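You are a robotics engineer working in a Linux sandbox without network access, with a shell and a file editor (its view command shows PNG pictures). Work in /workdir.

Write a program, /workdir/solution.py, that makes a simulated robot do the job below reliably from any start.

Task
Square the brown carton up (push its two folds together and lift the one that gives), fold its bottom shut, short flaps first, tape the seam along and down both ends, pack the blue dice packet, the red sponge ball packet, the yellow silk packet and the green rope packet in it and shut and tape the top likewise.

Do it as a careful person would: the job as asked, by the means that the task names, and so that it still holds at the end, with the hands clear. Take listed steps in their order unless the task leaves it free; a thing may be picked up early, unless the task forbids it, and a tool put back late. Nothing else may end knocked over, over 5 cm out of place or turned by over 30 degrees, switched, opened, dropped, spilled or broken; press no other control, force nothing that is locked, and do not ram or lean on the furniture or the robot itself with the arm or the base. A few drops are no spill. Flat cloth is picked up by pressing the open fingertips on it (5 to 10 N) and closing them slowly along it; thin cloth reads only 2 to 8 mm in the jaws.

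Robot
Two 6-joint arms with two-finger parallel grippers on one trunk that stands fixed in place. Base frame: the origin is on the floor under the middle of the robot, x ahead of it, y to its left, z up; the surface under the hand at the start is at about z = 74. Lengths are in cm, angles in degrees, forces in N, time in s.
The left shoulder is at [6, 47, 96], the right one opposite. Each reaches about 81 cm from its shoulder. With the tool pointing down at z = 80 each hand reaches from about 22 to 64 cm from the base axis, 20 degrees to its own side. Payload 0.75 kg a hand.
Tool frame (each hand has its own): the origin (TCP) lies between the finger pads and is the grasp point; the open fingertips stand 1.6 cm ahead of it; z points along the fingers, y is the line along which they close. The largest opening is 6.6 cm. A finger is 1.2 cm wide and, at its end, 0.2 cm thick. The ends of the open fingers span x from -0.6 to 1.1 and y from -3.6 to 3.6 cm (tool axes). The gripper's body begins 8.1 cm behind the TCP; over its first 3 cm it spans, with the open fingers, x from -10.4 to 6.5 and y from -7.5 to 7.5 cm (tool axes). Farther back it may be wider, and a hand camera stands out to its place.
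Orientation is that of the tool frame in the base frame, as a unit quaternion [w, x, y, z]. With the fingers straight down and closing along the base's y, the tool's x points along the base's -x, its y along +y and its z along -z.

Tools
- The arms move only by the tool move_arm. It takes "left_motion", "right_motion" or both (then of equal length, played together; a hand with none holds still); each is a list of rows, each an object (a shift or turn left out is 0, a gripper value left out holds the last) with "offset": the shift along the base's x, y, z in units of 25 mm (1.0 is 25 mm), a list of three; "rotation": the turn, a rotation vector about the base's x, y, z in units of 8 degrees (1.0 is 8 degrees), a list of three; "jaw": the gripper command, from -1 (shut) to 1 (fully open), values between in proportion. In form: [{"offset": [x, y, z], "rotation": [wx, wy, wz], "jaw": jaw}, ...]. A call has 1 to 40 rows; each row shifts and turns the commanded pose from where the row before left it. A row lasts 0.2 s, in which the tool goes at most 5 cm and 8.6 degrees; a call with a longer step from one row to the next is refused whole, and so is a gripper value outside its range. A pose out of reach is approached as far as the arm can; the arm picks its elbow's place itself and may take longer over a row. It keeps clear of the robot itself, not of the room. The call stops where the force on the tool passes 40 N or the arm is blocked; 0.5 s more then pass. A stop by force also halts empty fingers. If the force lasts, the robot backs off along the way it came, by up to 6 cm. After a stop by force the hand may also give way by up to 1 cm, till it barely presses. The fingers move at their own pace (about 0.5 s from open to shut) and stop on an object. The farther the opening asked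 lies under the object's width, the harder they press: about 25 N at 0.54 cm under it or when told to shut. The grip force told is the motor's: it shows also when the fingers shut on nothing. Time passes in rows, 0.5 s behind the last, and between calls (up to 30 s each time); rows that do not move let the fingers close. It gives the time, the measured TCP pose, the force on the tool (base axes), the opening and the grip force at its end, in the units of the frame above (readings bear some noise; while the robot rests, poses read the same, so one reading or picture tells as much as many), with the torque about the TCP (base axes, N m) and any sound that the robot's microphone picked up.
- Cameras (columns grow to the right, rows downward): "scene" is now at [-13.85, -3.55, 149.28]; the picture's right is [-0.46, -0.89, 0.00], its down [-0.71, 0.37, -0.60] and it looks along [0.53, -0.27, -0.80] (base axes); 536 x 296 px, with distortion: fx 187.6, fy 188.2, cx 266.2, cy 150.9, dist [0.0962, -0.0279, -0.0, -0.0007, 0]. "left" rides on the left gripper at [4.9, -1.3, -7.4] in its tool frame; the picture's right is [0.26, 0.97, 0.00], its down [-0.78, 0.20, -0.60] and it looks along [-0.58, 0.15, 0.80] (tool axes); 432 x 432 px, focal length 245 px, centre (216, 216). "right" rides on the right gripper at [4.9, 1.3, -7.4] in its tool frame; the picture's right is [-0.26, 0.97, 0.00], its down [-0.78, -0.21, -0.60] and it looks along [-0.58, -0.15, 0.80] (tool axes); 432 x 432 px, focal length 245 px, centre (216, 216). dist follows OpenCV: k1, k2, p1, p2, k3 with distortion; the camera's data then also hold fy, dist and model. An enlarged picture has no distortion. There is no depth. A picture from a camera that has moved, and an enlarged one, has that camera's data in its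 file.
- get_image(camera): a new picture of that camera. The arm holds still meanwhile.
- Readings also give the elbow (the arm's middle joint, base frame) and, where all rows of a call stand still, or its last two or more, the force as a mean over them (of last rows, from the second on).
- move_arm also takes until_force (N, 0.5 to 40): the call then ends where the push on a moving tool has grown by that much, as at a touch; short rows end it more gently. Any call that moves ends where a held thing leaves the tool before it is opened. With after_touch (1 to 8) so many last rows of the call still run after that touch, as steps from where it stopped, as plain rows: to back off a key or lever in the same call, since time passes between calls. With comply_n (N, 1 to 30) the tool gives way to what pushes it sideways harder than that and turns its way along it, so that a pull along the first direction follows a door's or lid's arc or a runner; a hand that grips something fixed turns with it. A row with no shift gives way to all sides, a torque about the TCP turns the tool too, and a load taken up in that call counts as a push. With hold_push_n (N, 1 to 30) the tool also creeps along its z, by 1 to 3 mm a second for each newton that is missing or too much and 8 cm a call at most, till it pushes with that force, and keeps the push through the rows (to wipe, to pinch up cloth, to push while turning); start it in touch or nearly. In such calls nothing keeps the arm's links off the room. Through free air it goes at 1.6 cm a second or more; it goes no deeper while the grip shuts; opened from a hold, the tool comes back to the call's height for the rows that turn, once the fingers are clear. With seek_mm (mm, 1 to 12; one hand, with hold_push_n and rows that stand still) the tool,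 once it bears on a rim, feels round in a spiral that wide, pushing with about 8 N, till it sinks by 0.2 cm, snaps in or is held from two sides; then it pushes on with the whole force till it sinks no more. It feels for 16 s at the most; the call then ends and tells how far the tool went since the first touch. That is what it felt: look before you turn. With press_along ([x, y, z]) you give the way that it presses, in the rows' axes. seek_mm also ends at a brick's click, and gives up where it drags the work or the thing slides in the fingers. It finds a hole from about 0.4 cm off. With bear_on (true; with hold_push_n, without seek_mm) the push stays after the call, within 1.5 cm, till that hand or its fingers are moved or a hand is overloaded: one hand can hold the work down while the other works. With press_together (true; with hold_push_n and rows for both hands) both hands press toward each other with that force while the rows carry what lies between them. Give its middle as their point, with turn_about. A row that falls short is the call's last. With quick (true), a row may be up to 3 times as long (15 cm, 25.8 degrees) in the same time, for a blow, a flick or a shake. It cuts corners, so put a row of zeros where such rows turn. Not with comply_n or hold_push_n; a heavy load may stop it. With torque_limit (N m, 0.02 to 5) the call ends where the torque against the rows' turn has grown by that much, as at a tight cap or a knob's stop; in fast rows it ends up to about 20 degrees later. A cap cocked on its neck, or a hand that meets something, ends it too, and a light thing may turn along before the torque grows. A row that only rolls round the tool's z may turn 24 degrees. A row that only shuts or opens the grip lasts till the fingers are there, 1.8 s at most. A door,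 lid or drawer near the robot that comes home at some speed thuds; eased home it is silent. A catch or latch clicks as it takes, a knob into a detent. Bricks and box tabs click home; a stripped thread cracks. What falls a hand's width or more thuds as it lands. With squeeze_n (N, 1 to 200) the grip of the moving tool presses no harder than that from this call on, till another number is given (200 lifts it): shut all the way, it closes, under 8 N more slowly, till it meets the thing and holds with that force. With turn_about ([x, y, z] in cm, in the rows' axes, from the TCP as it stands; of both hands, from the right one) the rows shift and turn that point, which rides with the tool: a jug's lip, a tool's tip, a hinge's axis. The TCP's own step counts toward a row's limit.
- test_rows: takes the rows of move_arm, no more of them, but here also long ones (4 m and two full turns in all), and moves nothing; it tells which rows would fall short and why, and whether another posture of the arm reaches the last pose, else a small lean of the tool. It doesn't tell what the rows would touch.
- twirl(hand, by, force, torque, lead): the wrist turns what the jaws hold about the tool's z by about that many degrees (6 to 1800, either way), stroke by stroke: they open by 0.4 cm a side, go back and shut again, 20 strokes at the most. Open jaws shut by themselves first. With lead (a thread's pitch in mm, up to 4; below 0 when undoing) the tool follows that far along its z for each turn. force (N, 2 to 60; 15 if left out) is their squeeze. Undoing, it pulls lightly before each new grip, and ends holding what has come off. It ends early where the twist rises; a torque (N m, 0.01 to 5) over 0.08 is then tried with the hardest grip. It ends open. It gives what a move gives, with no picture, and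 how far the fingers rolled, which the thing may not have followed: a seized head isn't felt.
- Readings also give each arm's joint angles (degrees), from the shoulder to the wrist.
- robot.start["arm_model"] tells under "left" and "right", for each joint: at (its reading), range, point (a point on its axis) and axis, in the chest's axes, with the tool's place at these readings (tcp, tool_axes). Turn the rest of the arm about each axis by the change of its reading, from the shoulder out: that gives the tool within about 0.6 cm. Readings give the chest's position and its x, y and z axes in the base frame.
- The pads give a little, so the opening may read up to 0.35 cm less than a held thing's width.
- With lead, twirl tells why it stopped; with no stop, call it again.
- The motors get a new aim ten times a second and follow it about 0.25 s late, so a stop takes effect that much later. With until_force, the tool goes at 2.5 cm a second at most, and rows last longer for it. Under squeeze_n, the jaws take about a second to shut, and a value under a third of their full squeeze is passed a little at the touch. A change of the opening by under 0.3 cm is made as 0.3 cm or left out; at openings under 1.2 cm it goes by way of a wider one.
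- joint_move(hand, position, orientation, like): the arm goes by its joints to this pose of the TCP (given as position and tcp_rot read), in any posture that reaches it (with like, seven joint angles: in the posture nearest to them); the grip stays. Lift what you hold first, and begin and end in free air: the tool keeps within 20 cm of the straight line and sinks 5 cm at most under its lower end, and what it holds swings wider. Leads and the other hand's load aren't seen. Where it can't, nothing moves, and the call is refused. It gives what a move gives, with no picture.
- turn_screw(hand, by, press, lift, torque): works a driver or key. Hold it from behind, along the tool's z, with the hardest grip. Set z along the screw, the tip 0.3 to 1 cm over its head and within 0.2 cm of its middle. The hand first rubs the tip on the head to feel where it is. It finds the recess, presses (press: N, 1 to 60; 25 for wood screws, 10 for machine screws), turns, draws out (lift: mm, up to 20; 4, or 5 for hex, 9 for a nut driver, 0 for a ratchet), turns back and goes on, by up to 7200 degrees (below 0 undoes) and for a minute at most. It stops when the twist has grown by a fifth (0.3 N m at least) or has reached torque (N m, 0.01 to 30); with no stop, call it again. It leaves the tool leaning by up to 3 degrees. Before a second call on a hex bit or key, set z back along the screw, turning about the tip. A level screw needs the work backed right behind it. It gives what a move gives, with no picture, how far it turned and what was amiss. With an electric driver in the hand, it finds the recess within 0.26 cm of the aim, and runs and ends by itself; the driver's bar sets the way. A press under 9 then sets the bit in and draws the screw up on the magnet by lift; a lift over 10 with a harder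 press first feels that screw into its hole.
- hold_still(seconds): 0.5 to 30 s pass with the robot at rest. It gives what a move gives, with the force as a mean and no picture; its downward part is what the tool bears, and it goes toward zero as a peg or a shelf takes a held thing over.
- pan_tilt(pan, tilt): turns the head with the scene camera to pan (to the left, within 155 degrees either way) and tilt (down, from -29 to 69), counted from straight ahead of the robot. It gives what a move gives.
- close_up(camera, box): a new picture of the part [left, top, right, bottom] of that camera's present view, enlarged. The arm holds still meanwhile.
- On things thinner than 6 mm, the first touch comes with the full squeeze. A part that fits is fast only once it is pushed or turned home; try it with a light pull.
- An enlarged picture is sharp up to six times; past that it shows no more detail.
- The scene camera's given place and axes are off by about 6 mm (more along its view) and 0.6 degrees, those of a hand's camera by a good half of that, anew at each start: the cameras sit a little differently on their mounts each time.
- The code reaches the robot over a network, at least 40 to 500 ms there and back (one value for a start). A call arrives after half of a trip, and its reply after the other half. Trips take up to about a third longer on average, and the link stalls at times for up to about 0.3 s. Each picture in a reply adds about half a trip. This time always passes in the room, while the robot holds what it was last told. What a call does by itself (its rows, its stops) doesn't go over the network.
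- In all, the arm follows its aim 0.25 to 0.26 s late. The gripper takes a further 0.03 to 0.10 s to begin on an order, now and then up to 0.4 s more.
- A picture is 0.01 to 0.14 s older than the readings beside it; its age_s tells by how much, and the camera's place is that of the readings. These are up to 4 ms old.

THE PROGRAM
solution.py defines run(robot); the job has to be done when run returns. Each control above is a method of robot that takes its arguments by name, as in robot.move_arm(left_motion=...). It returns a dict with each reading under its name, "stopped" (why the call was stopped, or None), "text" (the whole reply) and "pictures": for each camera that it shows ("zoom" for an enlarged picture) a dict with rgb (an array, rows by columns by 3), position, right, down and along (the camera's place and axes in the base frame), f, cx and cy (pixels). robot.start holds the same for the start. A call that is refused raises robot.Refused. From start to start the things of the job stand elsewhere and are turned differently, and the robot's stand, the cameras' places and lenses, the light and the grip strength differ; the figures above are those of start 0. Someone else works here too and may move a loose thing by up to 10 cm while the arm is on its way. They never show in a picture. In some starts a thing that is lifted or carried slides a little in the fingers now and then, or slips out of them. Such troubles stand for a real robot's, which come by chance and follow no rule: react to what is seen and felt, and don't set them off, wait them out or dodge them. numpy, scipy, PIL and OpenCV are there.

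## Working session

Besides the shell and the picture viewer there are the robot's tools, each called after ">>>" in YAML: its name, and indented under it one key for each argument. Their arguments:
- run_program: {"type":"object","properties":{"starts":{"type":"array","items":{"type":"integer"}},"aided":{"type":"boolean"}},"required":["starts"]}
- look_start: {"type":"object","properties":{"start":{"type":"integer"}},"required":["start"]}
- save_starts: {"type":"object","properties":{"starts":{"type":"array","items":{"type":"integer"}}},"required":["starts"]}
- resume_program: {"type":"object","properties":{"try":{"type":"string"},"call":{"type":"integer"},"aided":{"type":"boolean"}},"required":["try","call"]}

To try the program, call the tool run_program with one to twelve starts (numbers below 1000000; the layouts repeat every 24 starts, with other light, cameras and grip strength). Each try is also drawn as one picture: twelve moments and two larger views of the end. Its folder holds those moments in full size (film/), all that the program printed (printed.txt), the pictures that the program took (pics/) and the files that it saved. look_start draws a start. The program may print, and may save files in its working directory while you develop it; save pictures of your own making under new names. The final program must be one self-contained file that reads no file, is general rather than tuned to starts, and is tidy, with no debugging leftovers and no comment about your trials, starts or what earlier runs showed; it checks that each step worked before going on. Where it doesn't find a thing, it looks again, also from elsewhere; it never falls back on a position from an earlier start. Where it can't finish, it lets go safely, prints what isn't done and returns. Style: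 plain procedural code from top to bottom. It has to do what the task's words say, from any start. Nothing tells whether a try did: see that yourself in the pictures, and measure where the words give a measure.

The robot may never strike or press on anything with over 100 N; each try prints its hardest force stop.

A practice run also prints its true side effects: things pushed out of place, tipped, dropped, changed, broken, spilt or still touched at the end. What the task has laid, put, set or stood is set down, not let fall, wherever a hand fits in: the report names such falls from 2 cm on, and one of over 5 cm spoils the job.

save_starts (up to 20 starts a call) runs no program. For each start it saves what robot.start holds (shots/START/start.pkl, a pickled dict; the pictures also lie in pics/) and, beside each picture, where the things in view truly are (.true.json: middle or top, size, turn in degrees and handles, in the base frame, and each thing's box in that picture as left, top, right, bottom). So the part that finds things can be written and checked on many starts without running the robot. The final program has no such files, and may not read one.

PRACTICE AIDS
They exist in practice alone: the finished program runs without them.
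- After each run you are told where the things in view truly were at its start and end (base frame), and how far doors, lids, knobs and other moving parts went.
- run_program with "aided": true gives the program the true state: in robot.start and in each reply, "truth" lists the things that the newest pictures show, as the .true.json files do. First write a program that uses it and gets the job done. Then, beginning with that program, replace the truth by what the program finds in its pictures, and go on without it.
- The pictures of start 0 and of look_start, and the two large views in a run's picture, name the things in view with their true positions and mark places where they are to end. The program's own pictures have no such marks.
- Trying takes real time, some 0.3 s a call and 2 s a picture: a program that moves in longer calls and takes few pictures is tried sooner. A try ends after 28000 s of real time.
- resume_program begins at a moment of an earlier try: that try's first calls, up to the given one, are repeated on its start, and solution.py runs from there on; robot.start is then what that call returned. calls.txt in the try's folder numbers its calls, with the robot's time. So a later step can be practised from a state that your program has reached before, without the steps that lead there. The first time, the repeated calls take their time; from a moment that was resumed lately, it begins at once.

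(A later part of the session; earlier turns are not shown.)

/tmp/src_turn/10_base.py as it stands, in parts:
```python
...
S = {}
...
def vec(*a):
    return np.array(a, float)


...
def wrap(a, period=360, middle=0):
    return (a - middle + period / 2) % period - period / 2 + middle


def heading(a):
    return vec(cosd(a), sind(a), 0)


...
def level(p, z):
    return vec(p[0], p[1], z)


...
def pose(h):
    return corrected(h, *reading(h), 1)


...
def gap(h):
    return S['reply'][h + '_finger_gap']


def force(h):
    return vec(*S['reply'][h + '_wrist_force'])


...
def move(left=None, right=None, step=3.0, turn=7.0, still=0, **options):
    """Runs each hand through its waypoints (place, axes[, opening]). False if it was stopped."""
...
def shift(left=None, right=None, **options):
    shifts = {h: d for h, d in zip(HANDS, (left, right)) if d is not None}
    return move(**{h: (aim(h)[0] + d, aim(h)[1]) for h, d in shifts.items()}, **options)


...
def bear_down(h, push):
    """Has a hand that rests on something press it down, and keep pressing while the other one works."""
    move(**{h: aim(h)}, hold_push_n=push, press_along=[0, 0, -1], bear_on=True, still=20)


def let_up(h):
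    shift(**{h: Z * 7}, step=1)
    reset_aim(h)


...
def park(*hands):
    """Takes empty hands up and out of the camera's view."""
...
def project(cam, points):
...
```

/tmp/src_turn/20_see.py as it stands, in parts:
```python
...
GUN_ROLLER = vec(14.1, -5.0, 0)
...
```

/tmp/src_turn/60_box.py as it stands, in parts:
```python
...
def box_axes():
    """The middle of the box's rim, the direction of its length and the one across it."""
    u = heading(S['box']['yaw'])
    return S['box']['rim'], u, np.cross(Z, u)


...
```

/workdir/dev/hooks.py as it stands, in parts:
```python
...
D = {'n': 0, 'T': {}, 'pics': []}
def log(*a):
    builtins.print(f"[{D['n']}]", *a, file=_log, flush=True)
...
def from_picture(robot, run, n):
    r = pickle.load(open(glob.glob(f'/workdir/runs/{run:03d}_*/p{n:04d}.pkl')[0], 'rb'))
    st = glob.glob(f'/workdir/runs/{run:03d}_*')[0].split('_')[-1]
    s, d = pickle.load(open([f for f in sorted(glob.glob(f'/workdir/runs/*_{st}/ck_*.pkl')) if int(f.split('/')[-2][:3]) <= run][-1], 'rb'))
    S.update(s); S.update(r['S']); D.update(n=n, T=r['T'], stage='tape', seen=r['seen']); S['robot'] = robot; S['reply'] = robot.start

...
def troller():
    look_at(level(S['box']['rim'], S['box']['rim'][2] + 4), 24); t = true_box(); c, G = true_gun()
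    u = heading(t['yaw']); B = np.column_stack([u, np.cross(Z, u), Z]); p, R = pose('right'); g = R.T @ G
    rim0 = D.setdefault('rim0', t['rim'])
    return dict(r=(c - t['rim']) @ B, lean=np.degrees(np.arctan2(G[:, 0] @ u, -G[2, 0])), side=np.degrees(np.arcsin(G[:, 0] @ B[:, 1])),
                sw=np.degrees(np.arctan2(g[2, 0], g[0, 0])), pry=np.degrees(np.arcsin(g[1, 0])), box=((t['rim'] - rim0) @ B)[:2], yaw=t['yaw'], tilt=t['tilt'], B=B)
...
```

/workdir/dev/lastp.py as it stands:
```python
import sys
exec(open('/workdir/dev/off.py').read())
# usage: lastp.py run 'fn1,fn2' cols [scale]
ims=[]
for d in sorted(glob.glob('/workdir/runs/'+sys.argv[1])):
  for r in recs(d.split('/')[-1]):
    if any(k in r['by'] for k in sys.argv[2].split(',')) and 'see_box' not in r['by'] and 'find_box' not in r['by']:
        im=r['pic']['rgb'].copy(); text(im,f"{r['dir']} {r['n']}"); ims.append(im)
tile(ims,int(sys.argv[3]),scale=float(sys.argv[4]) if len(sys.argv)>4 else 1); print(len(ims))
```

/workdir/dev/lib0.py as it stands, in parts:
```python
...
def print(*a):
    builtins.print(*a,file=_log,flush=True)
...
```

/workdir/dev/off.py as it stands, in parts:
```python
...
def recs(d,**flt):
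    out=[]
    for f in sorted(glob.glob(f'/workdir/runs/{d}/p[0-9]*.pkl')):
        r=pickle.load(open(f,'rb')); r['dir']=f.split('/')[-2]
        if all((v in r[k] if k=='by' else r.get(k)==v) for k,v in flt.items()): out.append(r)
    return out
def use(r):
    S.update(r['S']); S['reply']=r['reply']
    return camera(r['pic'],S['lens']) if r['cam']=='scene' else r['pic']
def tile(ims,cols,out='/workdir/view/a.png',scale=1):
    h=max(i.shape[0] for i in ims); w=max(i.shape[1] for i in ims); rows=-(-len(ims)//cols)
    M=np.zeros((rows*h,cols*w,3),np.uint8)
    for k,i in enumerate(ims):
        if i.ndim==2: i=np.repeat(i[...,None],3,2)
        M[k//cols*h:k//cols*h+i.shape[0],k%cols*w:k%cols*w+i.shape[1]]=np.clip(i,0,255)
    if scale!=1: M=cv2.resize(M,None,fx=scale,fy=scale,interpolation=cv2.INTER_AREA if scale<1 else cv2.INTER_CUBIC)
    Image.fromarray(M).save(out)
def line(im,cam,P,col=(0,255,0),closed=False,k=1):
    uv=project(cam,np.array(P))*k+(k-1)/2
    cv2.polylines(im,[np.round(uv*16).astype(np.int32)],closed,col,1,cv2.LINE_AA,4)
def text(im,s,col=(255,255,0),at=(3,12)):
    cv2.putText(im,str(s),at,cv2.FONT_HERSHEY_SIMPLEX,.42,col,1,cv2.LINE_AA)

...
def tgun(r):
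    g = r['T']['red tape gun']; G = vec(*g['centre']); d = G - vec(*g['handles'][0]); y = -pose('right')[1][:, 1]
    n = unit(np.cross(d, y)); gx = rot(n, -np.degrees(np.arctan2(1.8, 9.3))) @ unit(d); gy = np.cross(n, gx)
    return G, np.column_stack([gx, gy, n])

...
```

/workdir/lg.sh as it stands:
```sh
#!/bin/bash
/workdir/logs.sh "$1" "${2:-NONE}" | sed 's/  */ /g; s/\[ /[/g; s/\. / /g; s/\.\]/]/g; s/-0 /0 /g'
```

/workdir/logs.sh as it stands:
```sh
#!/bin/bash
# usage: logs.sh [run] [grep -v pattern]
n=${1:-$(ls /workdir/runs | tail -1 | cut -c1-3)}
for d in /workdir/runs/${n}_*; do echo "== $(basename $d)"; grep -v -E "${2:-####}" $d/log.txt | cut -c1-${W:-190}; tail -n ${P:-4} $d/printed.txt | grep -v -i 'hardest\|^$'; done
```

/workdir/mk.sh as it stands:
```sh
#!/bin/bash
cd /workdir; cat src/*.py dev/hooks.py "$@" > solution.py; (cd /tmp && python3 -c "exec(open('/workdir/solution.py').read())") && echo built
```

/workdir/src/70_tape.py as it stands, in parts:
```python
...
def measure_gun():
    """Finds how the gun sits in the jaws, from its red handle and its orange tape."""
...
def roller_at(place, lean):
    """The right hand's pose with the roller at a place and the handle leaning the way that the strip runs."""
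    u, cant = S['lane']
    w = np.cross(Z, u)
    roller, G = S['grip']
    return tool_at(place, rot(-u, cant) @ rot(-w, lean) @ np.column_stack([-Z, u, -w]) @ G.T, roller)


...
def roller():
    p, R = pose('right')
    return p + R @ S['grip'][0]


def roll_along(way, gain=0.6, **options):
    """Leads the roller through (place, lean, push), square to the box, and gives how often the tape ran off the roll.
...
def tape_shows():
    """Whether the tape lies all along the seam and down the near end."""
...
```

```bash
cd /workdir && ./lg.sh 112 '] A ' | cut -c1-130 | awk -F'[][]' '$2<300 || $2>335'; python3 dev/lastp.py '112*' DBG,tape_shows 4
```

```text
== 112_start0
[254] 103_start0 gun 0.05
[256] box [38.4 -15.7 91.6] -9 fit 0.49 err [0.1 0.2] 1 skew -3/-3 [90 90 88 90] [93 91 90 90]
[258] seat [47.3 -0.8 -0.4 -1.1] 72 true tilt 100 est 81.0
[261] [16 0 0] 3 e[15.6 0.3 -1 ] T[15 0.9 -0.7] l0 sw48 pry0 g2.17 b[0 0] -10 F[-10 -6 -7] L21 
[263] [16 0 0] 3 e[15.7 0.1 -0.9] T[15.1 0.6 -0.5] l0 sw48 pry0 g2.17 b[0 0] -10 F[-13 -7 -12] L21 
[264] seat [47.6 -1.1 -0.5 -2.1] 87 true tilt 90 est 89.7
[266] [15 0 -1] 3 e[15.2 -0.4 -2.6] T[14 0.2 -1.9] l-1 sw48 pry1 g2.17 b[0 0] -10 F[26 14 5] L22 
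[268] [15 0 -2.3] 3 e[15 -0.3 -2.9] T[13.8 0.4 -2.2] l-1 sw49 pry1 g2.17 b[0 0] -10 F[24 13 4] L21 
[270] [15 0 -3.6] 3 e[14.8 -0.2 -3.9] T[13.8 0.3 -3.2] l0 sw48 pry1 g2.17 b[0 0] -10 F[24 12 3] L20 
[272] [15 0 -4.7] 3 e[15 -0.1 -4.8] T[13.8 0.5 -4.1] l0 sw48 pry1 g2.17 b[0 0] -10 F[24 12 1] L20 
[274] [12.6 0.2 -4.7] 3 e[13.7 0.4 -4.4] T[12.6 1 -3.7] l1 sw49 pry0 g2.17 b[0 0] -10 F[18 10 -1] L21 
[276] [12.6 0.2 -4.7] 3 e[13.7 0.1 -4.4] T[12.4 0.4 -3.8] l1 sw48 pry1 g2.17 b[0 0] -10 F[22 11 1] L21 
[278] [12.6 0.2 -4.7] 3 e[13.5 -0.1 -4.3] T[12.6 0.5 -3.6] l3 sw49 pry0 g2.17 b[0 0] -10 F[22 10 1] L20 
[280] [12.6 0.2 -4.7] 3 e[13.1 -0.3 -4.1] T[12.4 0 -3.5] l4 sw48 pry-1 g2.19 b[0 0] -10 F[22 10 0] L21 
[282] [12.6 0.2 -4.7] 3 e[12.5 -0.1 -4.1] T[12.5 0.4 -3.7] l6 sw48 pry-3 g2.23 b[0 0] -10 F[22 9 1] L20 
[284] [12.6 0.2 -4.7] 3 e[11.9 -0.1 -4.1] T[12.5 0.4 -3.6] l8 sw48 pry-5 g2.28 b[0 0] -10 F[23 10 0] L20 
[286] [12.6 0.2 -4.7] 3 e[11.3 -0.1 -4 ] T[12.5 0.5 -3.6] l10 sw49 pry-6 g2.29 b[0 0] -10 F[21 10 -1] L21 R
[288] [12.6 0.2 -4.7] 3 e[11.1 -0.1 -4 ] T[12.6 0.3 -3.5] l11 sw48 pry-7 g2.33 b[0 0] -10 F[23 10 0] L22 
[288] wall [3.2] t=503.5 | l p[34.6 -15.5 93.7] e[0.7 -1.4 2.2] a5.2 F[-0.6 -0.8 21.9] g6.58 | r p[50.2 -16.7 108.7] e[1.8 -0.9 -2
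[288] A bbf=90 btf=1 bw=88 fbf=90 ftf=2 lbf=91 ltf=0 lw=92 rbf=93 rtf=0 rw=92 [37.4, -23.5, 86.6] -10.0 90
[290] [12.6 0 -3.8] 3 e[11.1 -0.4 -3.5] T[12.5 0.1 -3 ] l12 sw48 pry-7 g2.33 b[0 0] -10 F[7 1 -11] L20 
[292] [12.6 0 -2.8] 3 e[11.1 -0.3 -2.5] T[12.6 0.2 -2 ] l12 sw48 pry-7 g2.33 b[0 0] -10 F[7 1 -10] L20 
[294] [12.6 0 -1.9] 3 e[11.1 -0.3 -1.8] T[12.4 0.2 -1.3] l11 sw48 pry-6 g2.33 b[0 0] -10 F[7 1 -10] L20 R
[296] [12.6 0 -1 ] 3 e[11.1 -0.2 -0.5] T[12.5 0.5 -0.1] l12 sw49 pry-6 g2.33 b[0 0] -10 F[2 -2 -12] L21 
[298] [12.6 0 0 ] 6 e[10.9 0.6 0 ] T[12.2 1 0.5] l12 sw48 pry-6 g2.33 b[0 0] -10 F[6 1 -6] L20 
[337] >> heard: snap
[339] #### ck near t=559.1
[348] cant 24
[351] seat [49.6 -1.4 -0.5 1.3] 110 true tilt 69 est 70.2
[354] [-16 0 0] 3 e[-15.7 -1 -0.9] T[-15.9 -0.8 -0.2] l-4 sw48 pry1 g2.17 b[0 0] -10 F[-2 -8 -6] L20 
[356] [-16 0 0] 3 e[-15.9 -0.4 -0.5] T[-16.1 -0.1 0.4] l-4 sw48 pry1 g2.17 b[0 0] -10 F[-1 -7 -8] L20 
[357] seat [50.7 -1.4 -0.7 1.7] 88 true tilt 65 est 67.7
[359] [-15 0 -1] 3 e[-15.1 0.4 -0.9] T[-15.7 0.7 0 ] l-5 sw48 pry0 g2.17 b[0 0] -10 F[1 5 1] L20 
[361] [-15 0 -2.3] 3 e[-15.1 0.1 -2.6] T[-15.5 0.3 -1.8] l-5 sw48 pry1 g2.17 b[0 0] -10 F[4 10 1] L20 
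[363] [-15 0 -3.6] 3 e[-15.2 0 -4 ] T[-15.6 0.2 -3.2] l-5 sw48 pry1 g2.17 b[0 0] -10 F[4 12 0] L21 
[365] [-15 0 -4.7] 3 e[-15 -0.1 -4.8] T[-15.5 0.2 -3.9] l-5 sw48 pry1 g2.17 b[0 0] -10 F[4 12 0] L20 
[367] [-12.6 -0.2 -4.7] 3 e[-13.8 -0.4 -4.8] T[-14.1 -0.2 -3.9] l-4 sw48 pry1 g2.17 b[0 0] -10 F[2 6 -4] L19 
[369] [-12.6 -0.2 -4.7] 3 e[-13.2 -0.4 -4.5] T[-13.8 0.1 -3.6] l-5 sw48 pry0 g2.17 b[0 0] -10 F[-3 -6 -7] L20 
[371] [-12.6 -0.2 -4.7] 3 e[-12.4 0.1 -4.3] T[-12.7 0.3 -3.4] l-5 sw48 pry1 g2.17 b[0 0] -10 F[-5 -7 -9] L21 
[373] [-12.6 -0.2 -4.7] 3 e[-12.1 0.1 -4.3] T[-12.7 0.5 -3.4] l-6 sw48 pry0 g2.17 b[0 0] -10 F[-5 -10 -9] L21 
[375] [-12.6 -0.2 -4.7] 3 e[-12 0.1 -4.3] T[-12.6 0.3 -3.5] l-7 sw48 pry1 g2.17 b[0 0] -10 F[-6 -9 -10] L20 
[377] [-12.6 -0.2 -4.7] 3 e[-11.9 0.1 -4.4] T[-12.4 0.4 -3.5] l-7 sw48 pry0 g2.17 b[0 0] -10 F[-7 -9 -10] L20 
[379] [-12.6 -0.2 -4.7] 3 e[-11.4 0 -4.5] T[-12.5 0.5 -3.5] l-9 sw48 pry-1 g2.19 b[0 0] -10 F[-8 -9 -6] L20 
[381] [-12.6 -0.2 -4.7] 3 e[-10.8 0 -4.4] T[-12.5 0.5 -3.6] l-11 sw48 pry-3 g2.22 b[0 0] -10 F[-10 -8 -8] L18 
[383] [-12.6 -0.2 -4.7] 3 e[-9.8 0.2 -4.4] T[-12.5 0.6 -3.6] l-14 sw48 pry-6 g2.28 b[0 0] -10 F[-10 -8 -8] L19 
[385] [-12.6 -0.2 -4.7] 3 e[-9.5 0.3 -4.5] T[-12.5 0.8 -3.6] l-15 sw48 pry-6 g2.33 b[0 0] -10 F[-11 -8 -8] L20 
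[385] wall [4.4] t=610.8 | l p[39.5 -16.1 93.7] e[0.4 -0.7 -0.8] a4.3 F[0.4 -1.5 19.8] g6.57 | r p[26.4 -23.5 106 ] e[-1.2 0.7 -0.
[386] A bbf=90 btf=1 bw=88 fbf=90 ftf=2 lbf=91 ltf=0 lw=92 rbf=93 rtf=0 rw=92 [37.4, -23.5, 86.6] -10.0 90
[388] [-12.6 0 -3.8] 3 e[-9.4 0.2 -3.7] T[-12.5 0.7 -2.7] l-16 sw48 pry-7 g2.33 b[0 0] -10 F[-11 -8 -9] L20 
[390] [-12.6 0 -2.8] 3 e[-9.4 0.3 -2.7] T[-12.6 0.7 -1.9] l-16 sw48 pry-7 g2.33 b[0 0] -10 F[-12 -9 -11] L21 
[392] [-12.6 0 -1.9] 3 e[-9.4 0.4 -1.9] T[-12.6 1 -0.8] l-16 sw48 pry-7 g2.33 b[0 0] -10 F[-12 -10 -10] L20 
[394] [-12.6 0 -1 ] 3 e[-9.4 0.3 -0.9] T[-12.6 1 0.2] l-16 sw48 pry-7 g2.33 b[0 0] -10 F[-12 -9 -12] L19 
[396] [-12.6 0 0 ] 6 e[-9.3 -0.5 -0.1] T[-12.2 0.3 1 ] l-15 sw48 pry-6 g2.33 b[0 0] -10 F[-4 -3 -8] L20 
[396] top t=617.2 | l p[39.5 -16.1 93.7] e[0.4 -0.7 -0.8] a4.3 F[-0.1 -1.1 20 ] g6.57 | r p[26.3 -24.1 110.5] e[-0.5 0.2 -0.9] a2.
[397] A bbf=90 btf=1 bw=88 fbf=90 ftf=2 lbf=91 ltf=0 lw=92 rbf=93 rtf=0 rw=92 [37.4, -23.5, 86.6] -10.0 90
[399] off t=622.3 | l p[39.5 -16.2 93.7] e[0.4 -0.7 -0.8] a4.4 F[-3.2 4.3 21.3] g6.57 | r p[19.6 -39.1 112.9] e[0.3 0.2 -0.4] a0.8
[400] A bbf=90 btf=1 bw=88 fbf=90 ftf=2 lbf=91 ltf=0 lw=92 rbf=93 rtf=0 rw=92 [37.4, -23.5, 86.6] -10.0 90
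[405] tape_shows False
4
```

View /workdir/view/a.png

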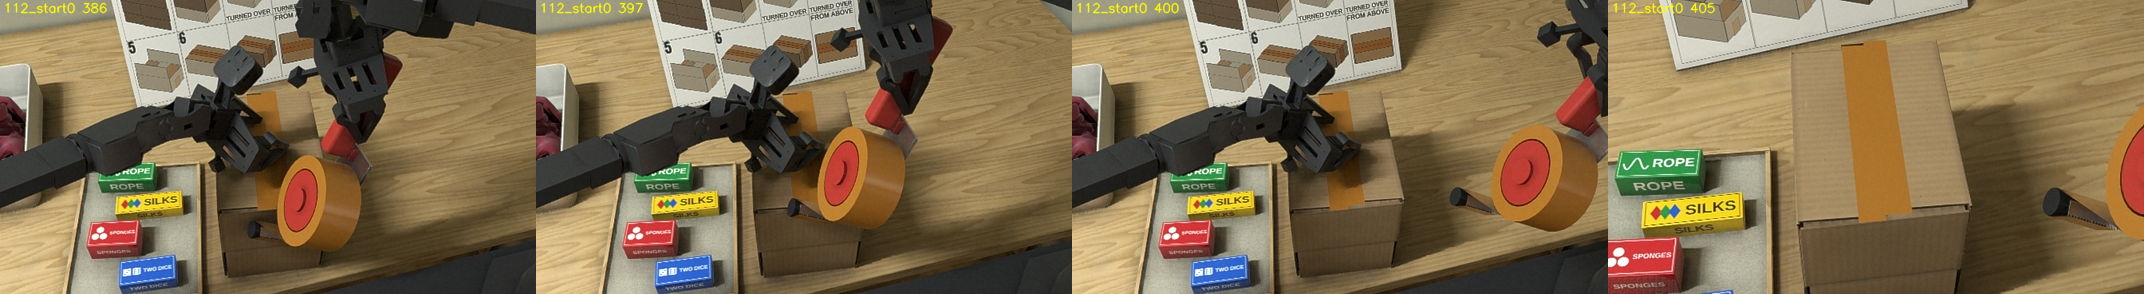

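```bash
cd /workdir && cat > dev/x2.py <<'E'
def run(robot):
    from_picture(robot,112,365); D['dbg']=0
    rim=S['box']['rim']; u=S['lane'][0]; w=np.cross(Z,u)
    def at(along,height,aside=0): return rim+u*along+w*aside+Z*height
    def rep(tag,rips):
        t=troller(); p,R=pose('right')
        log(tag, f"T{t['r']} l{t['lean']:.0f} side{t['side']:.0f} pry{t['pry']:.1f} g{gap('right'):.2f} q4 {S['reply']['right_joint angles'][5]}",rips)
    for cant in (24,20,17,14,11,8):
        S['lane']=u,cant; S.update(lag=np.zeros(3),twist=np.zeros(3))
        roll_along([(at(15,-4.9),-3,0)]*3); rips=0
        for push in np.arange(0,6.5,0.8):
            rips+=roll_along([(at(12.6,-4.9),-3,-push)],still=2)
            if gap('right')>2.31: break
        rep(f'{cant} {push:.1f}',rips)
        rips+=roll_along([(at(12.6,z),-3,-push) for z in (-4,-3)],still=2); rep(' up',rips)
        if rips: break
    shift(right=u*5+Z*2,step=1); shift(right=w*16,step=1.5); let_up('left'); park('left'); tape_shows()
E
./mk.sh dev/x2.py
```

```text
built
```

>>> resume_program:
  try: "112_start0"
  call: 365
  aided: true

```text
start 0: the program ran to its end; ended at 667 s after 51 calls; force stops 0; side effects: post gun is still touched; picture: runs/113_start0/film.png
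truly, at the start (base frame, cm): brown carton middle [41.4, -26.1, 74.2], turned -71.0 degrees; blue dice packet middle [30.9, 4.9, 76.0], turned -96.0 degrees; brown carton inside top [37.2, -27.6, 81.8], turned -71.0 degrees; red sponge ball packet middle [38.2, 9.2, 76.5], turned -101.0 degrees; yellow silk packet middle [43.9, 3.2, 75.8], turned -97.0 degrees; green rope packet middle [50.7, 6.2, 76.3], turned -102.0 degrees; stock tray middle [40.7, 5.8, 74.6], turned -99.0 degrees; brown carton left bottom flap middle [32.3, -25.5, 74.8], turned to 0.0 degrees (shut 90.0, open 0.0); brown carton front bottom flap middle [33.0, -29.0, 74.2], turned to 0.0 degrees (shut 90.0, open 0.0); brown carton left wall middle [40.3, -22.8, 74.8], turned to 2.0 degrees (shut 90.0, open 0.0); brown carton back bottom flap middle [37.9, -43.2, 75.1], turned to 0.0 degrees (shut 90.0, open 0.0); brown carton back wall middle [46.3, -40.3, 75.1], turned to 178.0 degrees (shut 90.0, open 0.0); brown carton left top flap middle [48.3, -20.0, 74.8], turned to 0.0 degrees (shut 90.0, open 0.0); brown carton front top flap middle [49.8, -23.2, 74.2], turned to 0.0 degrees (shut 90.0, open 0.0); brown carton back top flap middle [54.7, -37.4, 75.1], turned to 0.0 degrees (shut 90.0, open 0.0); red tape gun middle [48.2, -57.3, 76.9], turned 7.0 degrees
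truly, at the end (base frame, cm): brown carton middle [37.4, -23.5, 86.6], turned -10.0 degrees; blue dice packet middle [30.9, 4.9, 76.0], turned -96.0 degrees; brown carton inside top [38.7, -15.9, 91.1], turned -10.0 degrees; red sponge ball packet middle [38.2, 9.2, 76.5], turned -101.0 degrees; yellow silk packet middle [43.9, 3.2, 75.8], turned -97.0 degrees; green rope packet middle [50.7, 6.2, 76.3], turned -102.0 degrees; red tape gun middle [19.1, -32.9, 104.5], turned 78.0 degrees; brown carton front bottom flap middle [38.1, -19.7, 91.7], turned to 90.4 degrees (shut 90.0, open 0.0); brown carton left bottom flap middle [31.2, -14.5, 91.3], turned to 91.1 degrees (shut 90.0, open 0.0); brown carton left wall middle [27.4, -14.0, 86.6], turned to 92.2 degrees (shut 90.0, open 0.0); brown carton back bottom flap middle [38.7, -12.0, 91.7], turned to 90.3 degrees (shut 90.0, open 0.0); brown carton right bottom flap middle [45.6, -17.2, 91.1], turned to 93.0 degrees (shut 90.0, open 0.0); brown carton front top flap middle [37.4, -23.4, 77.8], turned to 1.4 degrees (shut 90.0, open 0.0); brown carton left top flap middle [27.4, -14.0, 78.2], turned to 0.0 degrees (shut 90.0, open 0.0); brown carton back wall middle [39.4, -8.2, 86.6], turned to 87.8 degrees (shut 90.0, open 0.0); brown carton right wall middle [49.4, -17.7, 86.6], turned to 92.2 degrees (shut 90.0, open 0.0)
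truly, parts that move: brown carton left bottom flap turns from 90 (shut) to 0 (open) degrees: 0 at the start, 0 to 91.1 on the way, 91.1 at the end; brown carton front bottom flap turns from 90 (shut) to 0 (open) degrees: 0 at the start, 0 to 90.4 on the way, 90.4 at the end; brown carton left wall turns from 90 (shut) to 0 (open) degrees: 2 at the start, 2 to 92.3 on the way, 92.2 at the end; brown carton back bottom flap turns from 90 (shut) to 0 (open) degrees: 0 at the start, 0 to 90.4 on the way, 90.3 at the end; brown carton back wall turns from 90 (shut) to 0 (open) degrees: 178 at the start, 87.8 to 178 on the way, 87.8 at the end; brown carton left top flap turns from 90 (shut) to 0 (open) degrees: 0 at the start, 0 to 0 on the way, 0 at the end; brown carton front top flap turns from 90 (shut) to 0 (open) degrees: 0 at the start, 0 to 2 on the way, 1.4 at the end; brown carton back top flap turns from 90 (shut) to 0 (open) degrees: 0 at the start, 0 to 1.3 on the way, 1.3 at the end
```

```bash
cd /workdir && ./lg.sh 113 | cut -c1-150; python3 dev/lastp.py '113*' tape_shows 4
```

```text
== 113_start0
[376] 24 4.8 T[-12.5 0.8 -4.2] l-9 side26 pry-6.4 g2.33 q4 102.9 0
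[379] up T[-12.5 1.4 -2 ] l-10 side27 pry-7.2 g2.35 q4 106.3 0
[391] 20 5.6 T[-12.5 0.6 -5.2] l-10 side20 pry-7.0 g2.34 q4 107.4 0
[394] up T[-12.5 0.5 -3.4] l-11 side20 pry-7.5 g2.40 q4 110.7 0
[406] 17 5.6 T[-12.6 -0.1 -5.1] l-10 side15 pry-7.0 g2.34 q4 112.2 1
[409] up T[-12.5 0 -3.2] l-11 side15 pry-7.5 g2.40 q4 116.2 2
[411] >> heard: snap
[416] tape_shows False
1
```

View /workdir/view/a.png

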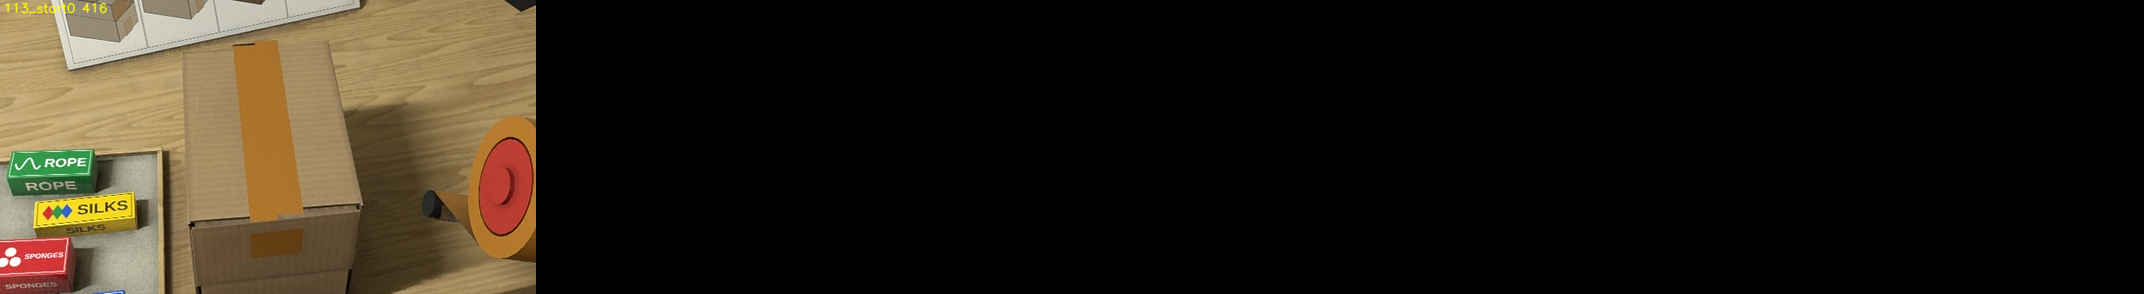

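```bash
cd /workdir && cat > dev/wall.py <<'E'
exec(open('/workdir/dev/off.py').read())
ims=[]
for run in sys.argv[1].split(','):
  for r in recs(run,by=sys.argv[2] if len(sys.argv)>2 else 'tape_shows'):
    cam=use(r); rim,u,w=box_axes(); k=16
    if r['cam']=='scene':
        A=np.arange(-13,-11.4+24,1/k)[::-1]; Bv=np.arange(9,-9,-1/k)
        P=rim+A[:,None,None]*u+Bv[None,:,None]*w+Z*.25; P=P[A>-11.4]
        H=np.arange(0.25,-10,-1/k); Q=rim-u*11.4+H[:,None,None]*Z+Bv[None,:,None]*w
        P=np.vstack([P,Q]); n0=len(P)-len(Q)
    else:
        Bv=np.arange(9,-9,-1/k); H=np.arange(2.25,-10,-1/k); P=rim+u*11.4+H[:,None,None]*Z-Bv[None,:,None]*w; n0=2*k
    uv=project(cam,P).astype(np.float32); im=cv2.remap(cam['rgb'],uv[...,0],uv[...,1],cv2.INTER_CUBIC)
    for j in range(0,10): cv2.line(im,(0,n0+j*k),(8 if j%5 else 20,n0+j*k),(255,255,255),1)
    text(im,f"{r['dir']} {r['n']}"); ims.append(im)
tile(ims,int(sys.argv[3]) if len(sys.argv)>3 else min(len(ims),6))
E
python3 dev/wall.py '113*,112*,110*'
```

```text
(no output)
```

View /workdir/view/a.png

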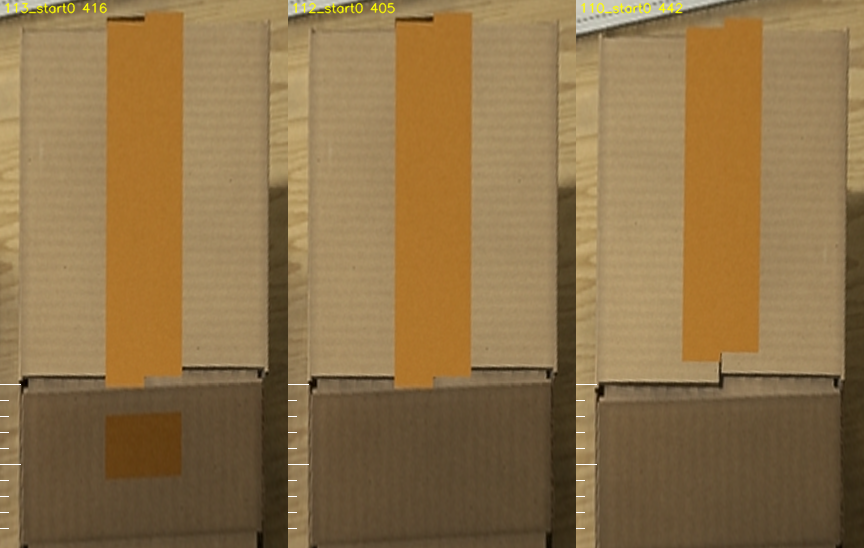

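```bash
cd /workdir && cat > dev/x2.py <<'E'
def run(robot):
    from_picture(robot,112,272); D['dbg']=0
    rim=S['box']['rim']; u=S['lane'][0]; w=np.cross(Z,u); B=np.column_stack([u,w,Z])
    def at(along,height,aside=0): return rim+u*along+w*aside+Z*height
    def rep(tag,rips):
        t=troller()
        log(tag, f"T{t['r']} l{t['lean']:.0f} pry{t['pry']:.1f} g{gap('right'):.2f} M{(vec(*S['reply']['right_torque'])@B)[1]:.2f} b{t['box']}",rips)
    bear_down('left',26); log(force('left'))
    for aside,z in ((-1.6,-3.6),(-0.9,-3.6),(-0.3,-3.6),(0.3,-3.6),(0.9,-3.6),(-0.3,-6.0),(-0.3,-1.7),(-0.3,-3.6),(-0.3,-6.6)):
        S.update(lag=np.zeros(3),twist=np.zeros(3))
        roll_along([(at(15,z,aside),0,0)]*3); rips=0
        for push in np.arange(0,7,0.4):
            rips+=roll_along([(at(12.6,z,aside),0,-push)],still=2)
            if rips or gap('right')>2.45: break
        rep(f'{aside} {z} {push:.1f}',rips)
        move(right=roller_at(at(16,z),0),step=1); move(right=roller_at(at(16,2,-14),0),step=2); move(right=roller_at(at(16,0),0),step=2)
E
./mk.sh dev/x2.py
```

```text
built
```

>>> resume_program:
  try: "112_start0"
  call: 272
  aided: true

```text
start 0: the program ran to its end; ended at 734 s after 166 calls; force stops 0; side effects: post carton back bottom is still touched; post carton front bottom is still touched; post gun is still touched; picture: runs/114_start0/film.png
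truly, at the start (base frame, cm): brown carton middle [41.4, -26.1, 74.2], turned -71.0 degrees; blue dice packet middle [30.9, 4.9, 76.0], turned -96.0 degrees; brown carton inside top [37.2, -27.6, 81.8], turned -71.0 degrees; red sponge ball packet middle [38.2, 9.2, 76.5], turned -101.0 degrees; yellow silk packet middle [43.9, 3.2, 75.8], turned -97.0 degrees; green rope packet middle [50.7, 6.2, 76.3], turned -102.0 degrees; stock tray middle [40.7, 5.8, 74.6], turned -99.0 degrees; brown carton left bottom flap middle [32.3, -25.5, 74.8], turned to 0.0 degrees (shut 90.0, open 0.0); brown carton front bottom flap middle [33.0, -29.0, 74.2], turned to 0.0 degrees (shut 90.0, open 0.0); brown carton left wall middle [40.3, -22.8, 74.8], turned to 2.0 degrees (shut 90.0, open 0.0); brown carton back bottom flap middle [37.9, -43.2, 75.1], turned to 0.0 degrees (shut 90.0, open 0.0); brown carton back wall middle [46.3, -40.3, 75.1], turned to 178.0 degrees (shut 90.0, open 0.0); brown carton left top flap middle [48.3, -20.0, 74.8], turned to 0.0 degrees (shut 90.0, open 0.0); brown carton front top flap middle [49.8, -23.2, 74.2], turned to 0.0 degrees (shut 90.0, open 0.0); brown carton back top flap middle [54.7, -37.4, 75.1], turned to 0.0 degrees (shut 90.0, open 0.0); red tape gun middle [48.2, -57.3, 76.9], turned 7.0 degrees
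truly, at the end (base frame, cm): brown carton middle [36.1, -23.7, 86.6], turned -7.0 degrees; blue dice packet middle [30.9, 4.9, 76.0], turned -96.0 degrees; brown carton inside top [37.0, -16.1, 91.1], turned -7.0 degrees; red sponge ball packet middle [38.2, 9.2, 76.5], turned -101.0 degrees; yellow silk packet middle [43.9, 3.2, 75.8], turned -97.0 degrees; green rope packet middle [50.7, 6.2, 76.3], turned -102.0 degrees; brown carton front bottom flap middle [36.5, -20.0, 91.6], turned to 90.4 degrees (shut 90.0, open 0.0); brown carton back bottom flap middle [36.8, -12.2, 91.7], turned to 90.4 degrees (shut 90.0, open 0.0); brown carton left bottom flap middle [29.4, -15.0, 91.1], turned to 92.9 degrees (shut 90.0, open 0.0); red tape gun middle [58.2, -20.2, 102.7], turned -1.0 degrees; brown carton back wall middle [37.3, -8.4, 86.6], turned to 87.6 degrees (shut 90.0, open 0.0); brown carton left wall middle [25.6, -14.7, 86.6], turned to 92.4 degrees (shut 90.0, open 0.0); brown carton back top flap middle [37.3, -8.2, 77.8], turned to -2.7 degrees (shut 90.0, open 0.0); brown carton left top flap middle [25.6, -14.7, 78.1], turned to 0.0 degrees (shut 90.0, open 0.0); stock tray middle [40.7, 5.8, 74.6], turned -99.0 degrees; carton leaflet middle [80.2, -17.5, 87.3], turned -86.0 degrees
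truly, parts that move: brown carton left bottom flap turns from 90 (shut) to 0 (open) degrees: 0 at the start, 0 to 92.9 on the way, 92.9 at the end; brown carton front bottom flap turns from 90 (shut) to 0 (open) degrees: 0 at the start, 0 to 90.4 on the way, 90.4 at the end; brown carton left wall turns from 90 (shut) to 0 (open) degrees: 2 at the start, 2 to 92.4 on the way, 92.4 at the end; brown carton back bottom flap turns from 90 (shut) to 0 (open) degrees: 0 at the start, 0 to 90.4 on the way, 90.4 at the end; brown carton back wall turns from 90 (shut) to 0 (open) degrees: 178 at the start, 87.6 to 178 on the way, 87.6 at the end; brown carton left top flap turns from 90 (shut) to 0 (open) degrees: 0 at the start, 0 to 0 on the way, 0 at the end; brown carton front top flap turns from 90 (shut) to 0 (open) degrees: 0 at the start, 0 to 7.7 on the way, 6.4 at the end; brown carton back top flap turns from 90 (shut) to 0 (open) degrees: 0 at the start, -4.4 to 1.1 on the way, -2.7 at the end
```

```bash
cd /workdir && ./lg.sh 114 | cut -c1-150
```

```text
== 114_start0
[273] [-2.3 4.2 32 ]
[288] -1.6 -3.6 4.0 T[12.7 -1.3 -3.6] l11 pry-9.4 g2.48 M-0.98 b[0 0] 0
[307] -0.9 -3.6 4.4 T[12.4 -1.4 -2.9] l11 pry-8.8 g2.48 M-0.94 b[0 0] 0
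[321] -0.3 -3.6 2.4 T[12.5 0.1 -3.4] l6 pry-5.2 g2.23 M-0.43 b[0 0] 1
[322] >> heard: snap
[335] 0.3 -3.6 2.4 T[12.3 1.2 -3.9] l5 pry-4.7 g2.23 M-0.66 b[0 0] 1
[336] >> heard: snap
[349] 0.9 -3.6 2.4 T[12.4 1.7 -4.4] l6 pry-5.2 g2.22 M-0.39 b[0 0] 1
[351] >> heard: snap
[374] -0.3 -6.0 6.8 T[12.5 0.3 -5.8] l13 pry-8.0 g2.44 M-1.55 b[-1.6 -0.4] 0
[392] -0.3 -1.7 4.0 T[12.5 -0.3 -3 ] l5 pry-4.7 g2.21 M-0.41 b[-1.6 -0.2] 1
[394] >> heard: snap
[410] -0.3 -3.6 4.0 T[12.5 -0.4 -3.9] l6 pry-4.8 g2.19 M-0.40 b[-1.6 -0.2] 1
[411] >> heard: snap
[435] -0.3 -6.6 6.8 T[12.5 -0.6 -6.9] l12 pry-7.8 g2.40 M-1.11 b[-1.6 -0.2] 0
```

```bash
cd /workdir && cat > /tmp/a.py <<'E'
exec(open('/workdir/dev/off.py').read())
for run in ('098*','099*','100*','101*','102*','112*'):
  for r in recs(run,by='measure_gun'):
    if 'lane' not in r['S'] and 'lay_tape' not in r['by']: continue
    cam=use(r); look_at=lambda *a:cam; sc=measure_gun(); rim,u,w=box_axes(); B=np.column_stack([u,w,Z])
    e=(roller()-rim)@B
    if abs(e[0])<14 or abs(e[1])>3: continue
    G,A=tgun(r); T=G+A@GUN_ROLLER
    c=r['T']['brown carton']; yaw=wrap(c['yaw'],180,S['box']['yaw']); tw=heading(yaw+90); a=vec(*c['centre']); tr=level(a+tw*7.65*np.sign((rim-a)@tw),rim[2])
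    t=(T-tr)@np.column_stack([heading(yaw),tw,Z])
    print(r['dir'],r['n'],e,'true-est',t-e,'abs',(T-roller())@B,S['seat'],round(sc))
E
python3 /tmp/a.py
```

```text
112_start0 264 [16.12  0.21 -1.21] true-est [-1.41  0.36  0.7 ] abs [-1.08 -0.02  0.7 ] [47.62 -1.09 -0.46 -2.15] 87
112_start0 357 [-15.71  -0.46  -0.53] true-est [-0.75  0.29  0.86] abs [-0.43  0.27  0.86] [50.66 -1.36 -0.73  1.75] 88
```

```bash
cd /workdir && sed -i "/'lane' not in/d" /tmp/a.py && sed -i "s/('098\*','099\*','100\*','101\*','102\*','112\*')/('09*','10[012]*','112*')/" /tmp/a.py && python3 /tmp/a.py
```

```text
090_start4 927 [15.75  0.09  2.72] true-est [-0.13  0.03 -0.06] abs [-0.08  0.01 -0.06] [42.67 -0.37 -1.15 -2.43] 81
090_start4 947 [15.4  -0.06  2.86] true-est [-0.31 -0.01 -0.15] abs [-0.26 -0.03 -0.15] [42.51 -0.4  -1.15 -3.17] 82
090_start4 967 [15.53 -0.07  3.  ] true-est [ 1.41 -0.45 -0.07] abs [-0.41  0.25 -0.07] [42.14 -0.49 -1.15 -3.73] 82
090_start4 987 [15.42  0.23  2.87] true-est [ 1.54 -0.77 -0.1 ] abs [-0.28 -0.07 -0.1 ] [42.61 -0.45 -1.1  -3.74] 83
090_start4 1007 [15.5  -0.34  3.74] true-est [ 1.07 -0.36 -0.13] abs [-0.74  0.32 -0.13] [41.82 -0.44 -1.15 -3.74] 83
090_start4 1027 [15.29  0.43  3.19] true-est [ 1.3  -0.78 -0.04] abs [-0.53 -0.09 -0.04] [42.72 -0.42 -1.13 -3.56] 84
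090_start4 1047 [15.37 -0.21  2.97] true-est [ 1.33 -0.66 -0.06] abs [-0.48  0.03 -0.06] [42.33 -0.44 -1.12 -3.57] 85
091_start4 927 [16.11  0.05  3.07] true-est [-0.17 -0.    0.1 ] abs [-0.13 -0.03  0.1 ] [42.7  -0.56 -1.11 -2.93] 94
091_start4 947 [15.77 -0.03  3.6 ] true-est [-0.44 -0.14 -0.16] abs [-0.39 -0.16 -0.16] [42.63 -0.22 -1.11 -3.98] 97
091_start4 967 [14.9  -1.1   2.26] true-est [-0.5   0.43 -0.24] abs [-0.46  0.41 -0.24] [39.95 -0.36 -1.3  -3.95] 69
091_start4 987 [15.55  0.18  3.18] true-est [-0.77  0.45  0.12] abs [-0.73  0.43  0.12] [40.18 -0.61 -1.22 -4.7 ] 93
091_start4 1007 [15.49 -0.14  2.96] true-est [-1.03  0.5   0.2 ] abs [-0.98  0.48  0.2 ] [40.09 -0.64 -1.22 -5.32] 93
091_start4 1027 [15.06  0.29  3.1 ] true-est [-0.85  0.35  0.17] abs [-0.81  0.33  0.17] [41.11 -0.64 -1.24 -5.6 ] 93
091_start4 1047 [15.25 -0.51  3.07] true-est [-1.29  0.66  0.27] abs [-1.25  0.64  0.27] [39.89 -0.97 -1.26 -5.82] 88
091_start4 1067 [15.15  0.39  3.04] true-est [-0.82  0.07  0.14] abs [-0.87  0.02  0.14] [41.4  -0.81 -1.33 -5.7 ] 89
093_start4 928 [15.91  1.7   2.45] true-est [-0.38 -0.03 -0.05] abs [-0.34 -0.05 -0.05] [42.76 -0.35 -1.11 -2.91] 79
093_start4 948 [15.28  0.57  3.02] true-est [-0.28 -0.11 -0.18] abs [-0.24 -0.13 -0.18] [42.57 -0.34 -1.15 -3.53] 82
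093_start4 968 [15.06 -0.22  2.89] true-est [-0.55  0.08 -0.11] abs [-0.5   0.06 -0.11] [42.54 -0.41 -1.17 -3.84] 83
093_start4 988 [14.95 -1.15  2.9 ] true-est [-0.57  0.2  -0.08] abs [-0.52  0.18 -0.08] [42.04 -0.48 -1.22 -3.77] 83
093_start4 1008 [14.94 -1.86  2.82] true-est [-0.59  0.35 -0.08] abs [-0.54  0.33 -0.08] [41.73 -0.5  -1.21 -3.9 ] 83
094_start4 948 [15.39  2.32  2.92] true-est [-0.16 -0.09 -0.1 ] abs [-0.12 -0.11 -0.1 ] [42.62 -0.34 -1.15 -3.07] 81
094_start4 968 [15.46  1.93  3.04] true-est [-0.55 -0.01 -0.15] abs [-0.51 -0.03 -0.15] [42.73 -0.36 -1.16 -3.54] 83
094_start4 988 [15.4   0.    2.67] true-est [-0.47  0.17 -0.09] abs [-0.43  0.14 -0.09] [42.3  -0.5  -1.14 -3.9 ] 84
095_start4 923 [15.68  0.18  1.72] true-est [ 0.25  0.82 -0.12] abs [-0.1  -0.04 -0.12] [42.89 -0.32 -1.15 -2.84] 81
101_start4 926 [15.76  0.38  2.31] true-est [ 0.03  0.76 -0.11] abs [-0.32 -0.11 -0.11] [42.57 -0.36 -1.15 -2.84] 81
101_start4 947 [15.41 -0.28  3.01] true-est [-0.03  0.94 -0.12] abs [-0.38  0.08 -0.12] [41.71 -0.32 -1.2  -3.53] 80
101_start4 968 [15.46  0.02  2.44] true-est [-0.26  1.21 -0.13] abs [-0.6   0.35 -0.13] [41.04 -0.46 -1.22 -3.96] 80
101_start4 989 [14.98  0.33  2.56] true-est [-0.17  1.14 -0.14] abs [-0.51  0.29 -0.14] [40.99 -0.48 -1.29 -3.99] 83
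101_start4 1010 [15.19  0.48  2.61] true-est [-0.16  1.37 -0.19] abs [-0.49  0.52 -0.19] [40.69 -0.59 -1.37 -4.05] 83
101_start4 1031 [15.21  0.12  2.45] true-est [-0.1   1.11 -0.14] abs [-0.44  0.25 -0.14] [40.41 -0.71 -1.42 -4.22] 83
102_start0 261 [15.59  0.3   1.73] true-est [-1.47  0.48  0.63] abs [-1.17  0.13  0.63] [47.8  -1.09 -0.42 -1.58] 93
102_start0 279 [15.73  0.45  3.12] true-est [-0.8   0.55  0.78] abs [-1.19  0.07  0.78] [47.53 -1.37 -0.45 -2.56] 96
102_start0 297 [15.74 -0.51  2.8 ] true-est [-0.41  0.99  0.78] abs [-1.36  0.13  0.78] [47.47 -1.5  -0.47 -2.9 ] 96
102_start0 315 [15.42  0.24  2.97] true-est [0.02 1.02 0.85] abs [-1.42  0.17  0.85] [47.58 -1.47 -0.47 -2.96] 98
102_start0 387 [15.37  0.06  2.07] true-est [-1.58  0.39  0.63] abs [-1.42  0.08  0.63] [43.26 -1.81 -0.5  -1.89] 93
102_start0 405 [15.39  1.29  3.87] true-est [-1.25  0.58  0.48] abs [-1.1   0.26  0.48] [46.65 -1.94 -0.63 -2.04] 89
102_start0 423 [15.33  0.08  3.7 ] true-est [-1.15  0.59  0.48] abs [-0.99  0.28  0.48] [49.59 -2.01 -0.7  -1.94] 85
102_start0 441 [15.38  0.39  4.13] true-est [-1.2   0.7   0.39] abs [-1.04  0.39  0.39] [50.91 -2.28 -0.76 -1.68] 87
102_start0 514 [15.13  1.25  1.93] true-est [-1.21  0.6   0.32] abs [-1.06  0.15  0.32] [49.77 -2.75 -0.81 -0.06] 79
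102_start0 532 [15.22 -0.41  1.84] true-est [-0.79  0.6   0.3 ] abs [-0.68  0.14  0.3 ] [49.87 -2.89 -0.97 -1.61] 79
102_start0 550 [14.76 -1.4   2.  ] true-est [-1.04  0.57  0.3 ] abs [-0.94  0.12  0.3 ] [49.53 -3.12 -0.99 -2.24] 78
102_start0 568 [14.18 -0.94  1.32] true-est [-1.12  0.78  0.33] abs [-1.    0.34  0.33] [49.59 -3.12 -0.98 -2.57] 74
102_start21 279 [16.06  0.06  1.54] true-est [-0.47  0.45  0.97] abs [-0.95  0.64  0.97] [43.17 -1.36 -0.88 -2.11] 89
102_start21 297 [15.72  0.56  2.88] true-est [0.58 0.35 0.62] abs [0.08 0.55 0.62] [43.74 -1.19 -0.92 -3.06] 87
102_start21 315 [15.6  -0.65  2.56] true-est [0.87 0.05 0.65] abs [0.19 0.43 0.65] [43.68 -1.32 -0.88 -3.34] 92
102_start21 333 [15.3  -0.06  2.41] true-est [0.61 0.02 0.64] abs [-0.09  0.37  0.64] [43.73 -1.31 -0.88 -3.61] 91
102_start21 406 [14.46  0.19  1.43] true-est [-2.88  0.51  1.09] abs [-3.51  0.2   1.09] [41.27 -1.58 -0.96 -3.52] 87
102_start21 499 [15.24  0.05  2.83] true-est [-31.29  -0.68   0.78] abs [-1.56 -1.03  0.78] [38.61 -1.59 -1.1   0.76] 100
102_start21 517 [15.51 -0.87  4.25] true-est [-31.43  -0.49   0.89] abs [-1.55 -0.8   0.89] [38.65 -1.81 -1.17  0.81] 98
102_start21 535 [15.43 -0.18  3.32] true-est [-31.28  -0.37   0.96] abs [-1.57 -0.68  0.96] [38.76 -1.84 -1.22  0.57] 98
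102_start4 345 [16.1  -0.71  2.25] true-est [ 0.12  1.16 -0.03] abs [-0.36  0.44 -0.03] [41.82 -0.46 -1.12 -2.93] 79
102_start4 363 [16.18  0.2   2.97] true-est [-0.35  1.28  0.09] abs [-0.81  0.56  0.09] [41.69 -0.59 -1.09 -4.  ] 82
102_start4 438 [15.61  0.32  2.33] true-est [-2.41  0.37  1.04] abs [-2.91 -0.36  1.04] [35.53 -1.55 -1.1  -4.22] 92
102_start4 456 [15.49  0.94  3.28] true-est [-0.47  0.15  0.64] abs [-0.97 -0.59  0.64] [37.88 -1.52 -1.18 -4.36] 89
102_start4 474 [15.42 -0.61  4.39] true-est [-0.25  0.39  0.72] abs [-0.76 -0.36  0.72] [38.75 -1.52 -1.23 -4.17] 89
102_start4 492 [15.36 -0.08  4.04] true-est [-0.17  0.18  0.65] abs [-0.67 -0.56  0.65] [39.67 -1.59 -1.21 -4.05] 91
102_start4 565 [15.16  0.27  1.49] true-est [-1.9  -0.82  0.71] abs [-2.41 -1.1   0.71] [38.06 -1.67 -1.25 -3.05] 86
102_start4 1057 [15.49 -0.28  2.02] true-est [ 0.32  0.38 -0.12] abs [-0.07 -0.01 -0.12] [43.17 -0.38 -1.04 -2.66] 80
102_start4 1075 [15.43 -0.2   3.03] true-est [ 0.03  0.66 -0.15] abs [-0.46  0.24 -0.15] [42.58 -0.33 -1.1  -3.24] 84
102_start4 1150 [14.32  0.23  2.03] true-est [-0.83 -1.14  0.32] abs [-1.22 -1.54  0.32] [39.   -0.95 -1.15 -0.85] 88
102_start4 1168 [15.52  0.74  2.92] true-est [ 0.49 -0.75  0.09] abs [ 0.09 -1.14  0.09] [41.49 -0.97 -1.23 -2.09] 84
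102_start7 316 [15.32  0.09  2.18] true-est [-1.68  0.19  1.19] abs [-1.   -0.01  1.19] [51.3  -1.41 -0.47 -1.21] 101
102_start7 334 [15.35  0.76  2.04] true-est [-0.57 -0.1   1.22] abs [-0.5  -0.24  1.22] [52.21 -1.68 -0.44 -0.7 ] 103
102_start7 444 [15.58 -1.31  2.62] true-est [0.91 3.04 1.46] abs [-0.97 -0.04  1.46] [34.25 -1.84 -0.34 -1.78] 107
102_start7 462 [15.08 -0.58  2.69] true-est [0.63 3.02 1.61] abs [-1.15  0.03  1.61] [34.36 -1.98 -0.35 -2.47] 107
112_start0 264 [16.12  0.21 -1.21] true-est [-1.41  0.36  0.7 ] abs [-1.08 -0.02  0.7 ] [47.62 -1.09 -0.46 -2.15] 87
112_start0 357 [-15.71  -0.46  -0.53] true-est [-0.75  0.29  0.86] abs [-0.43  0.27  0.86] [50.66 -1.36 -0.73  1.75] 88
```

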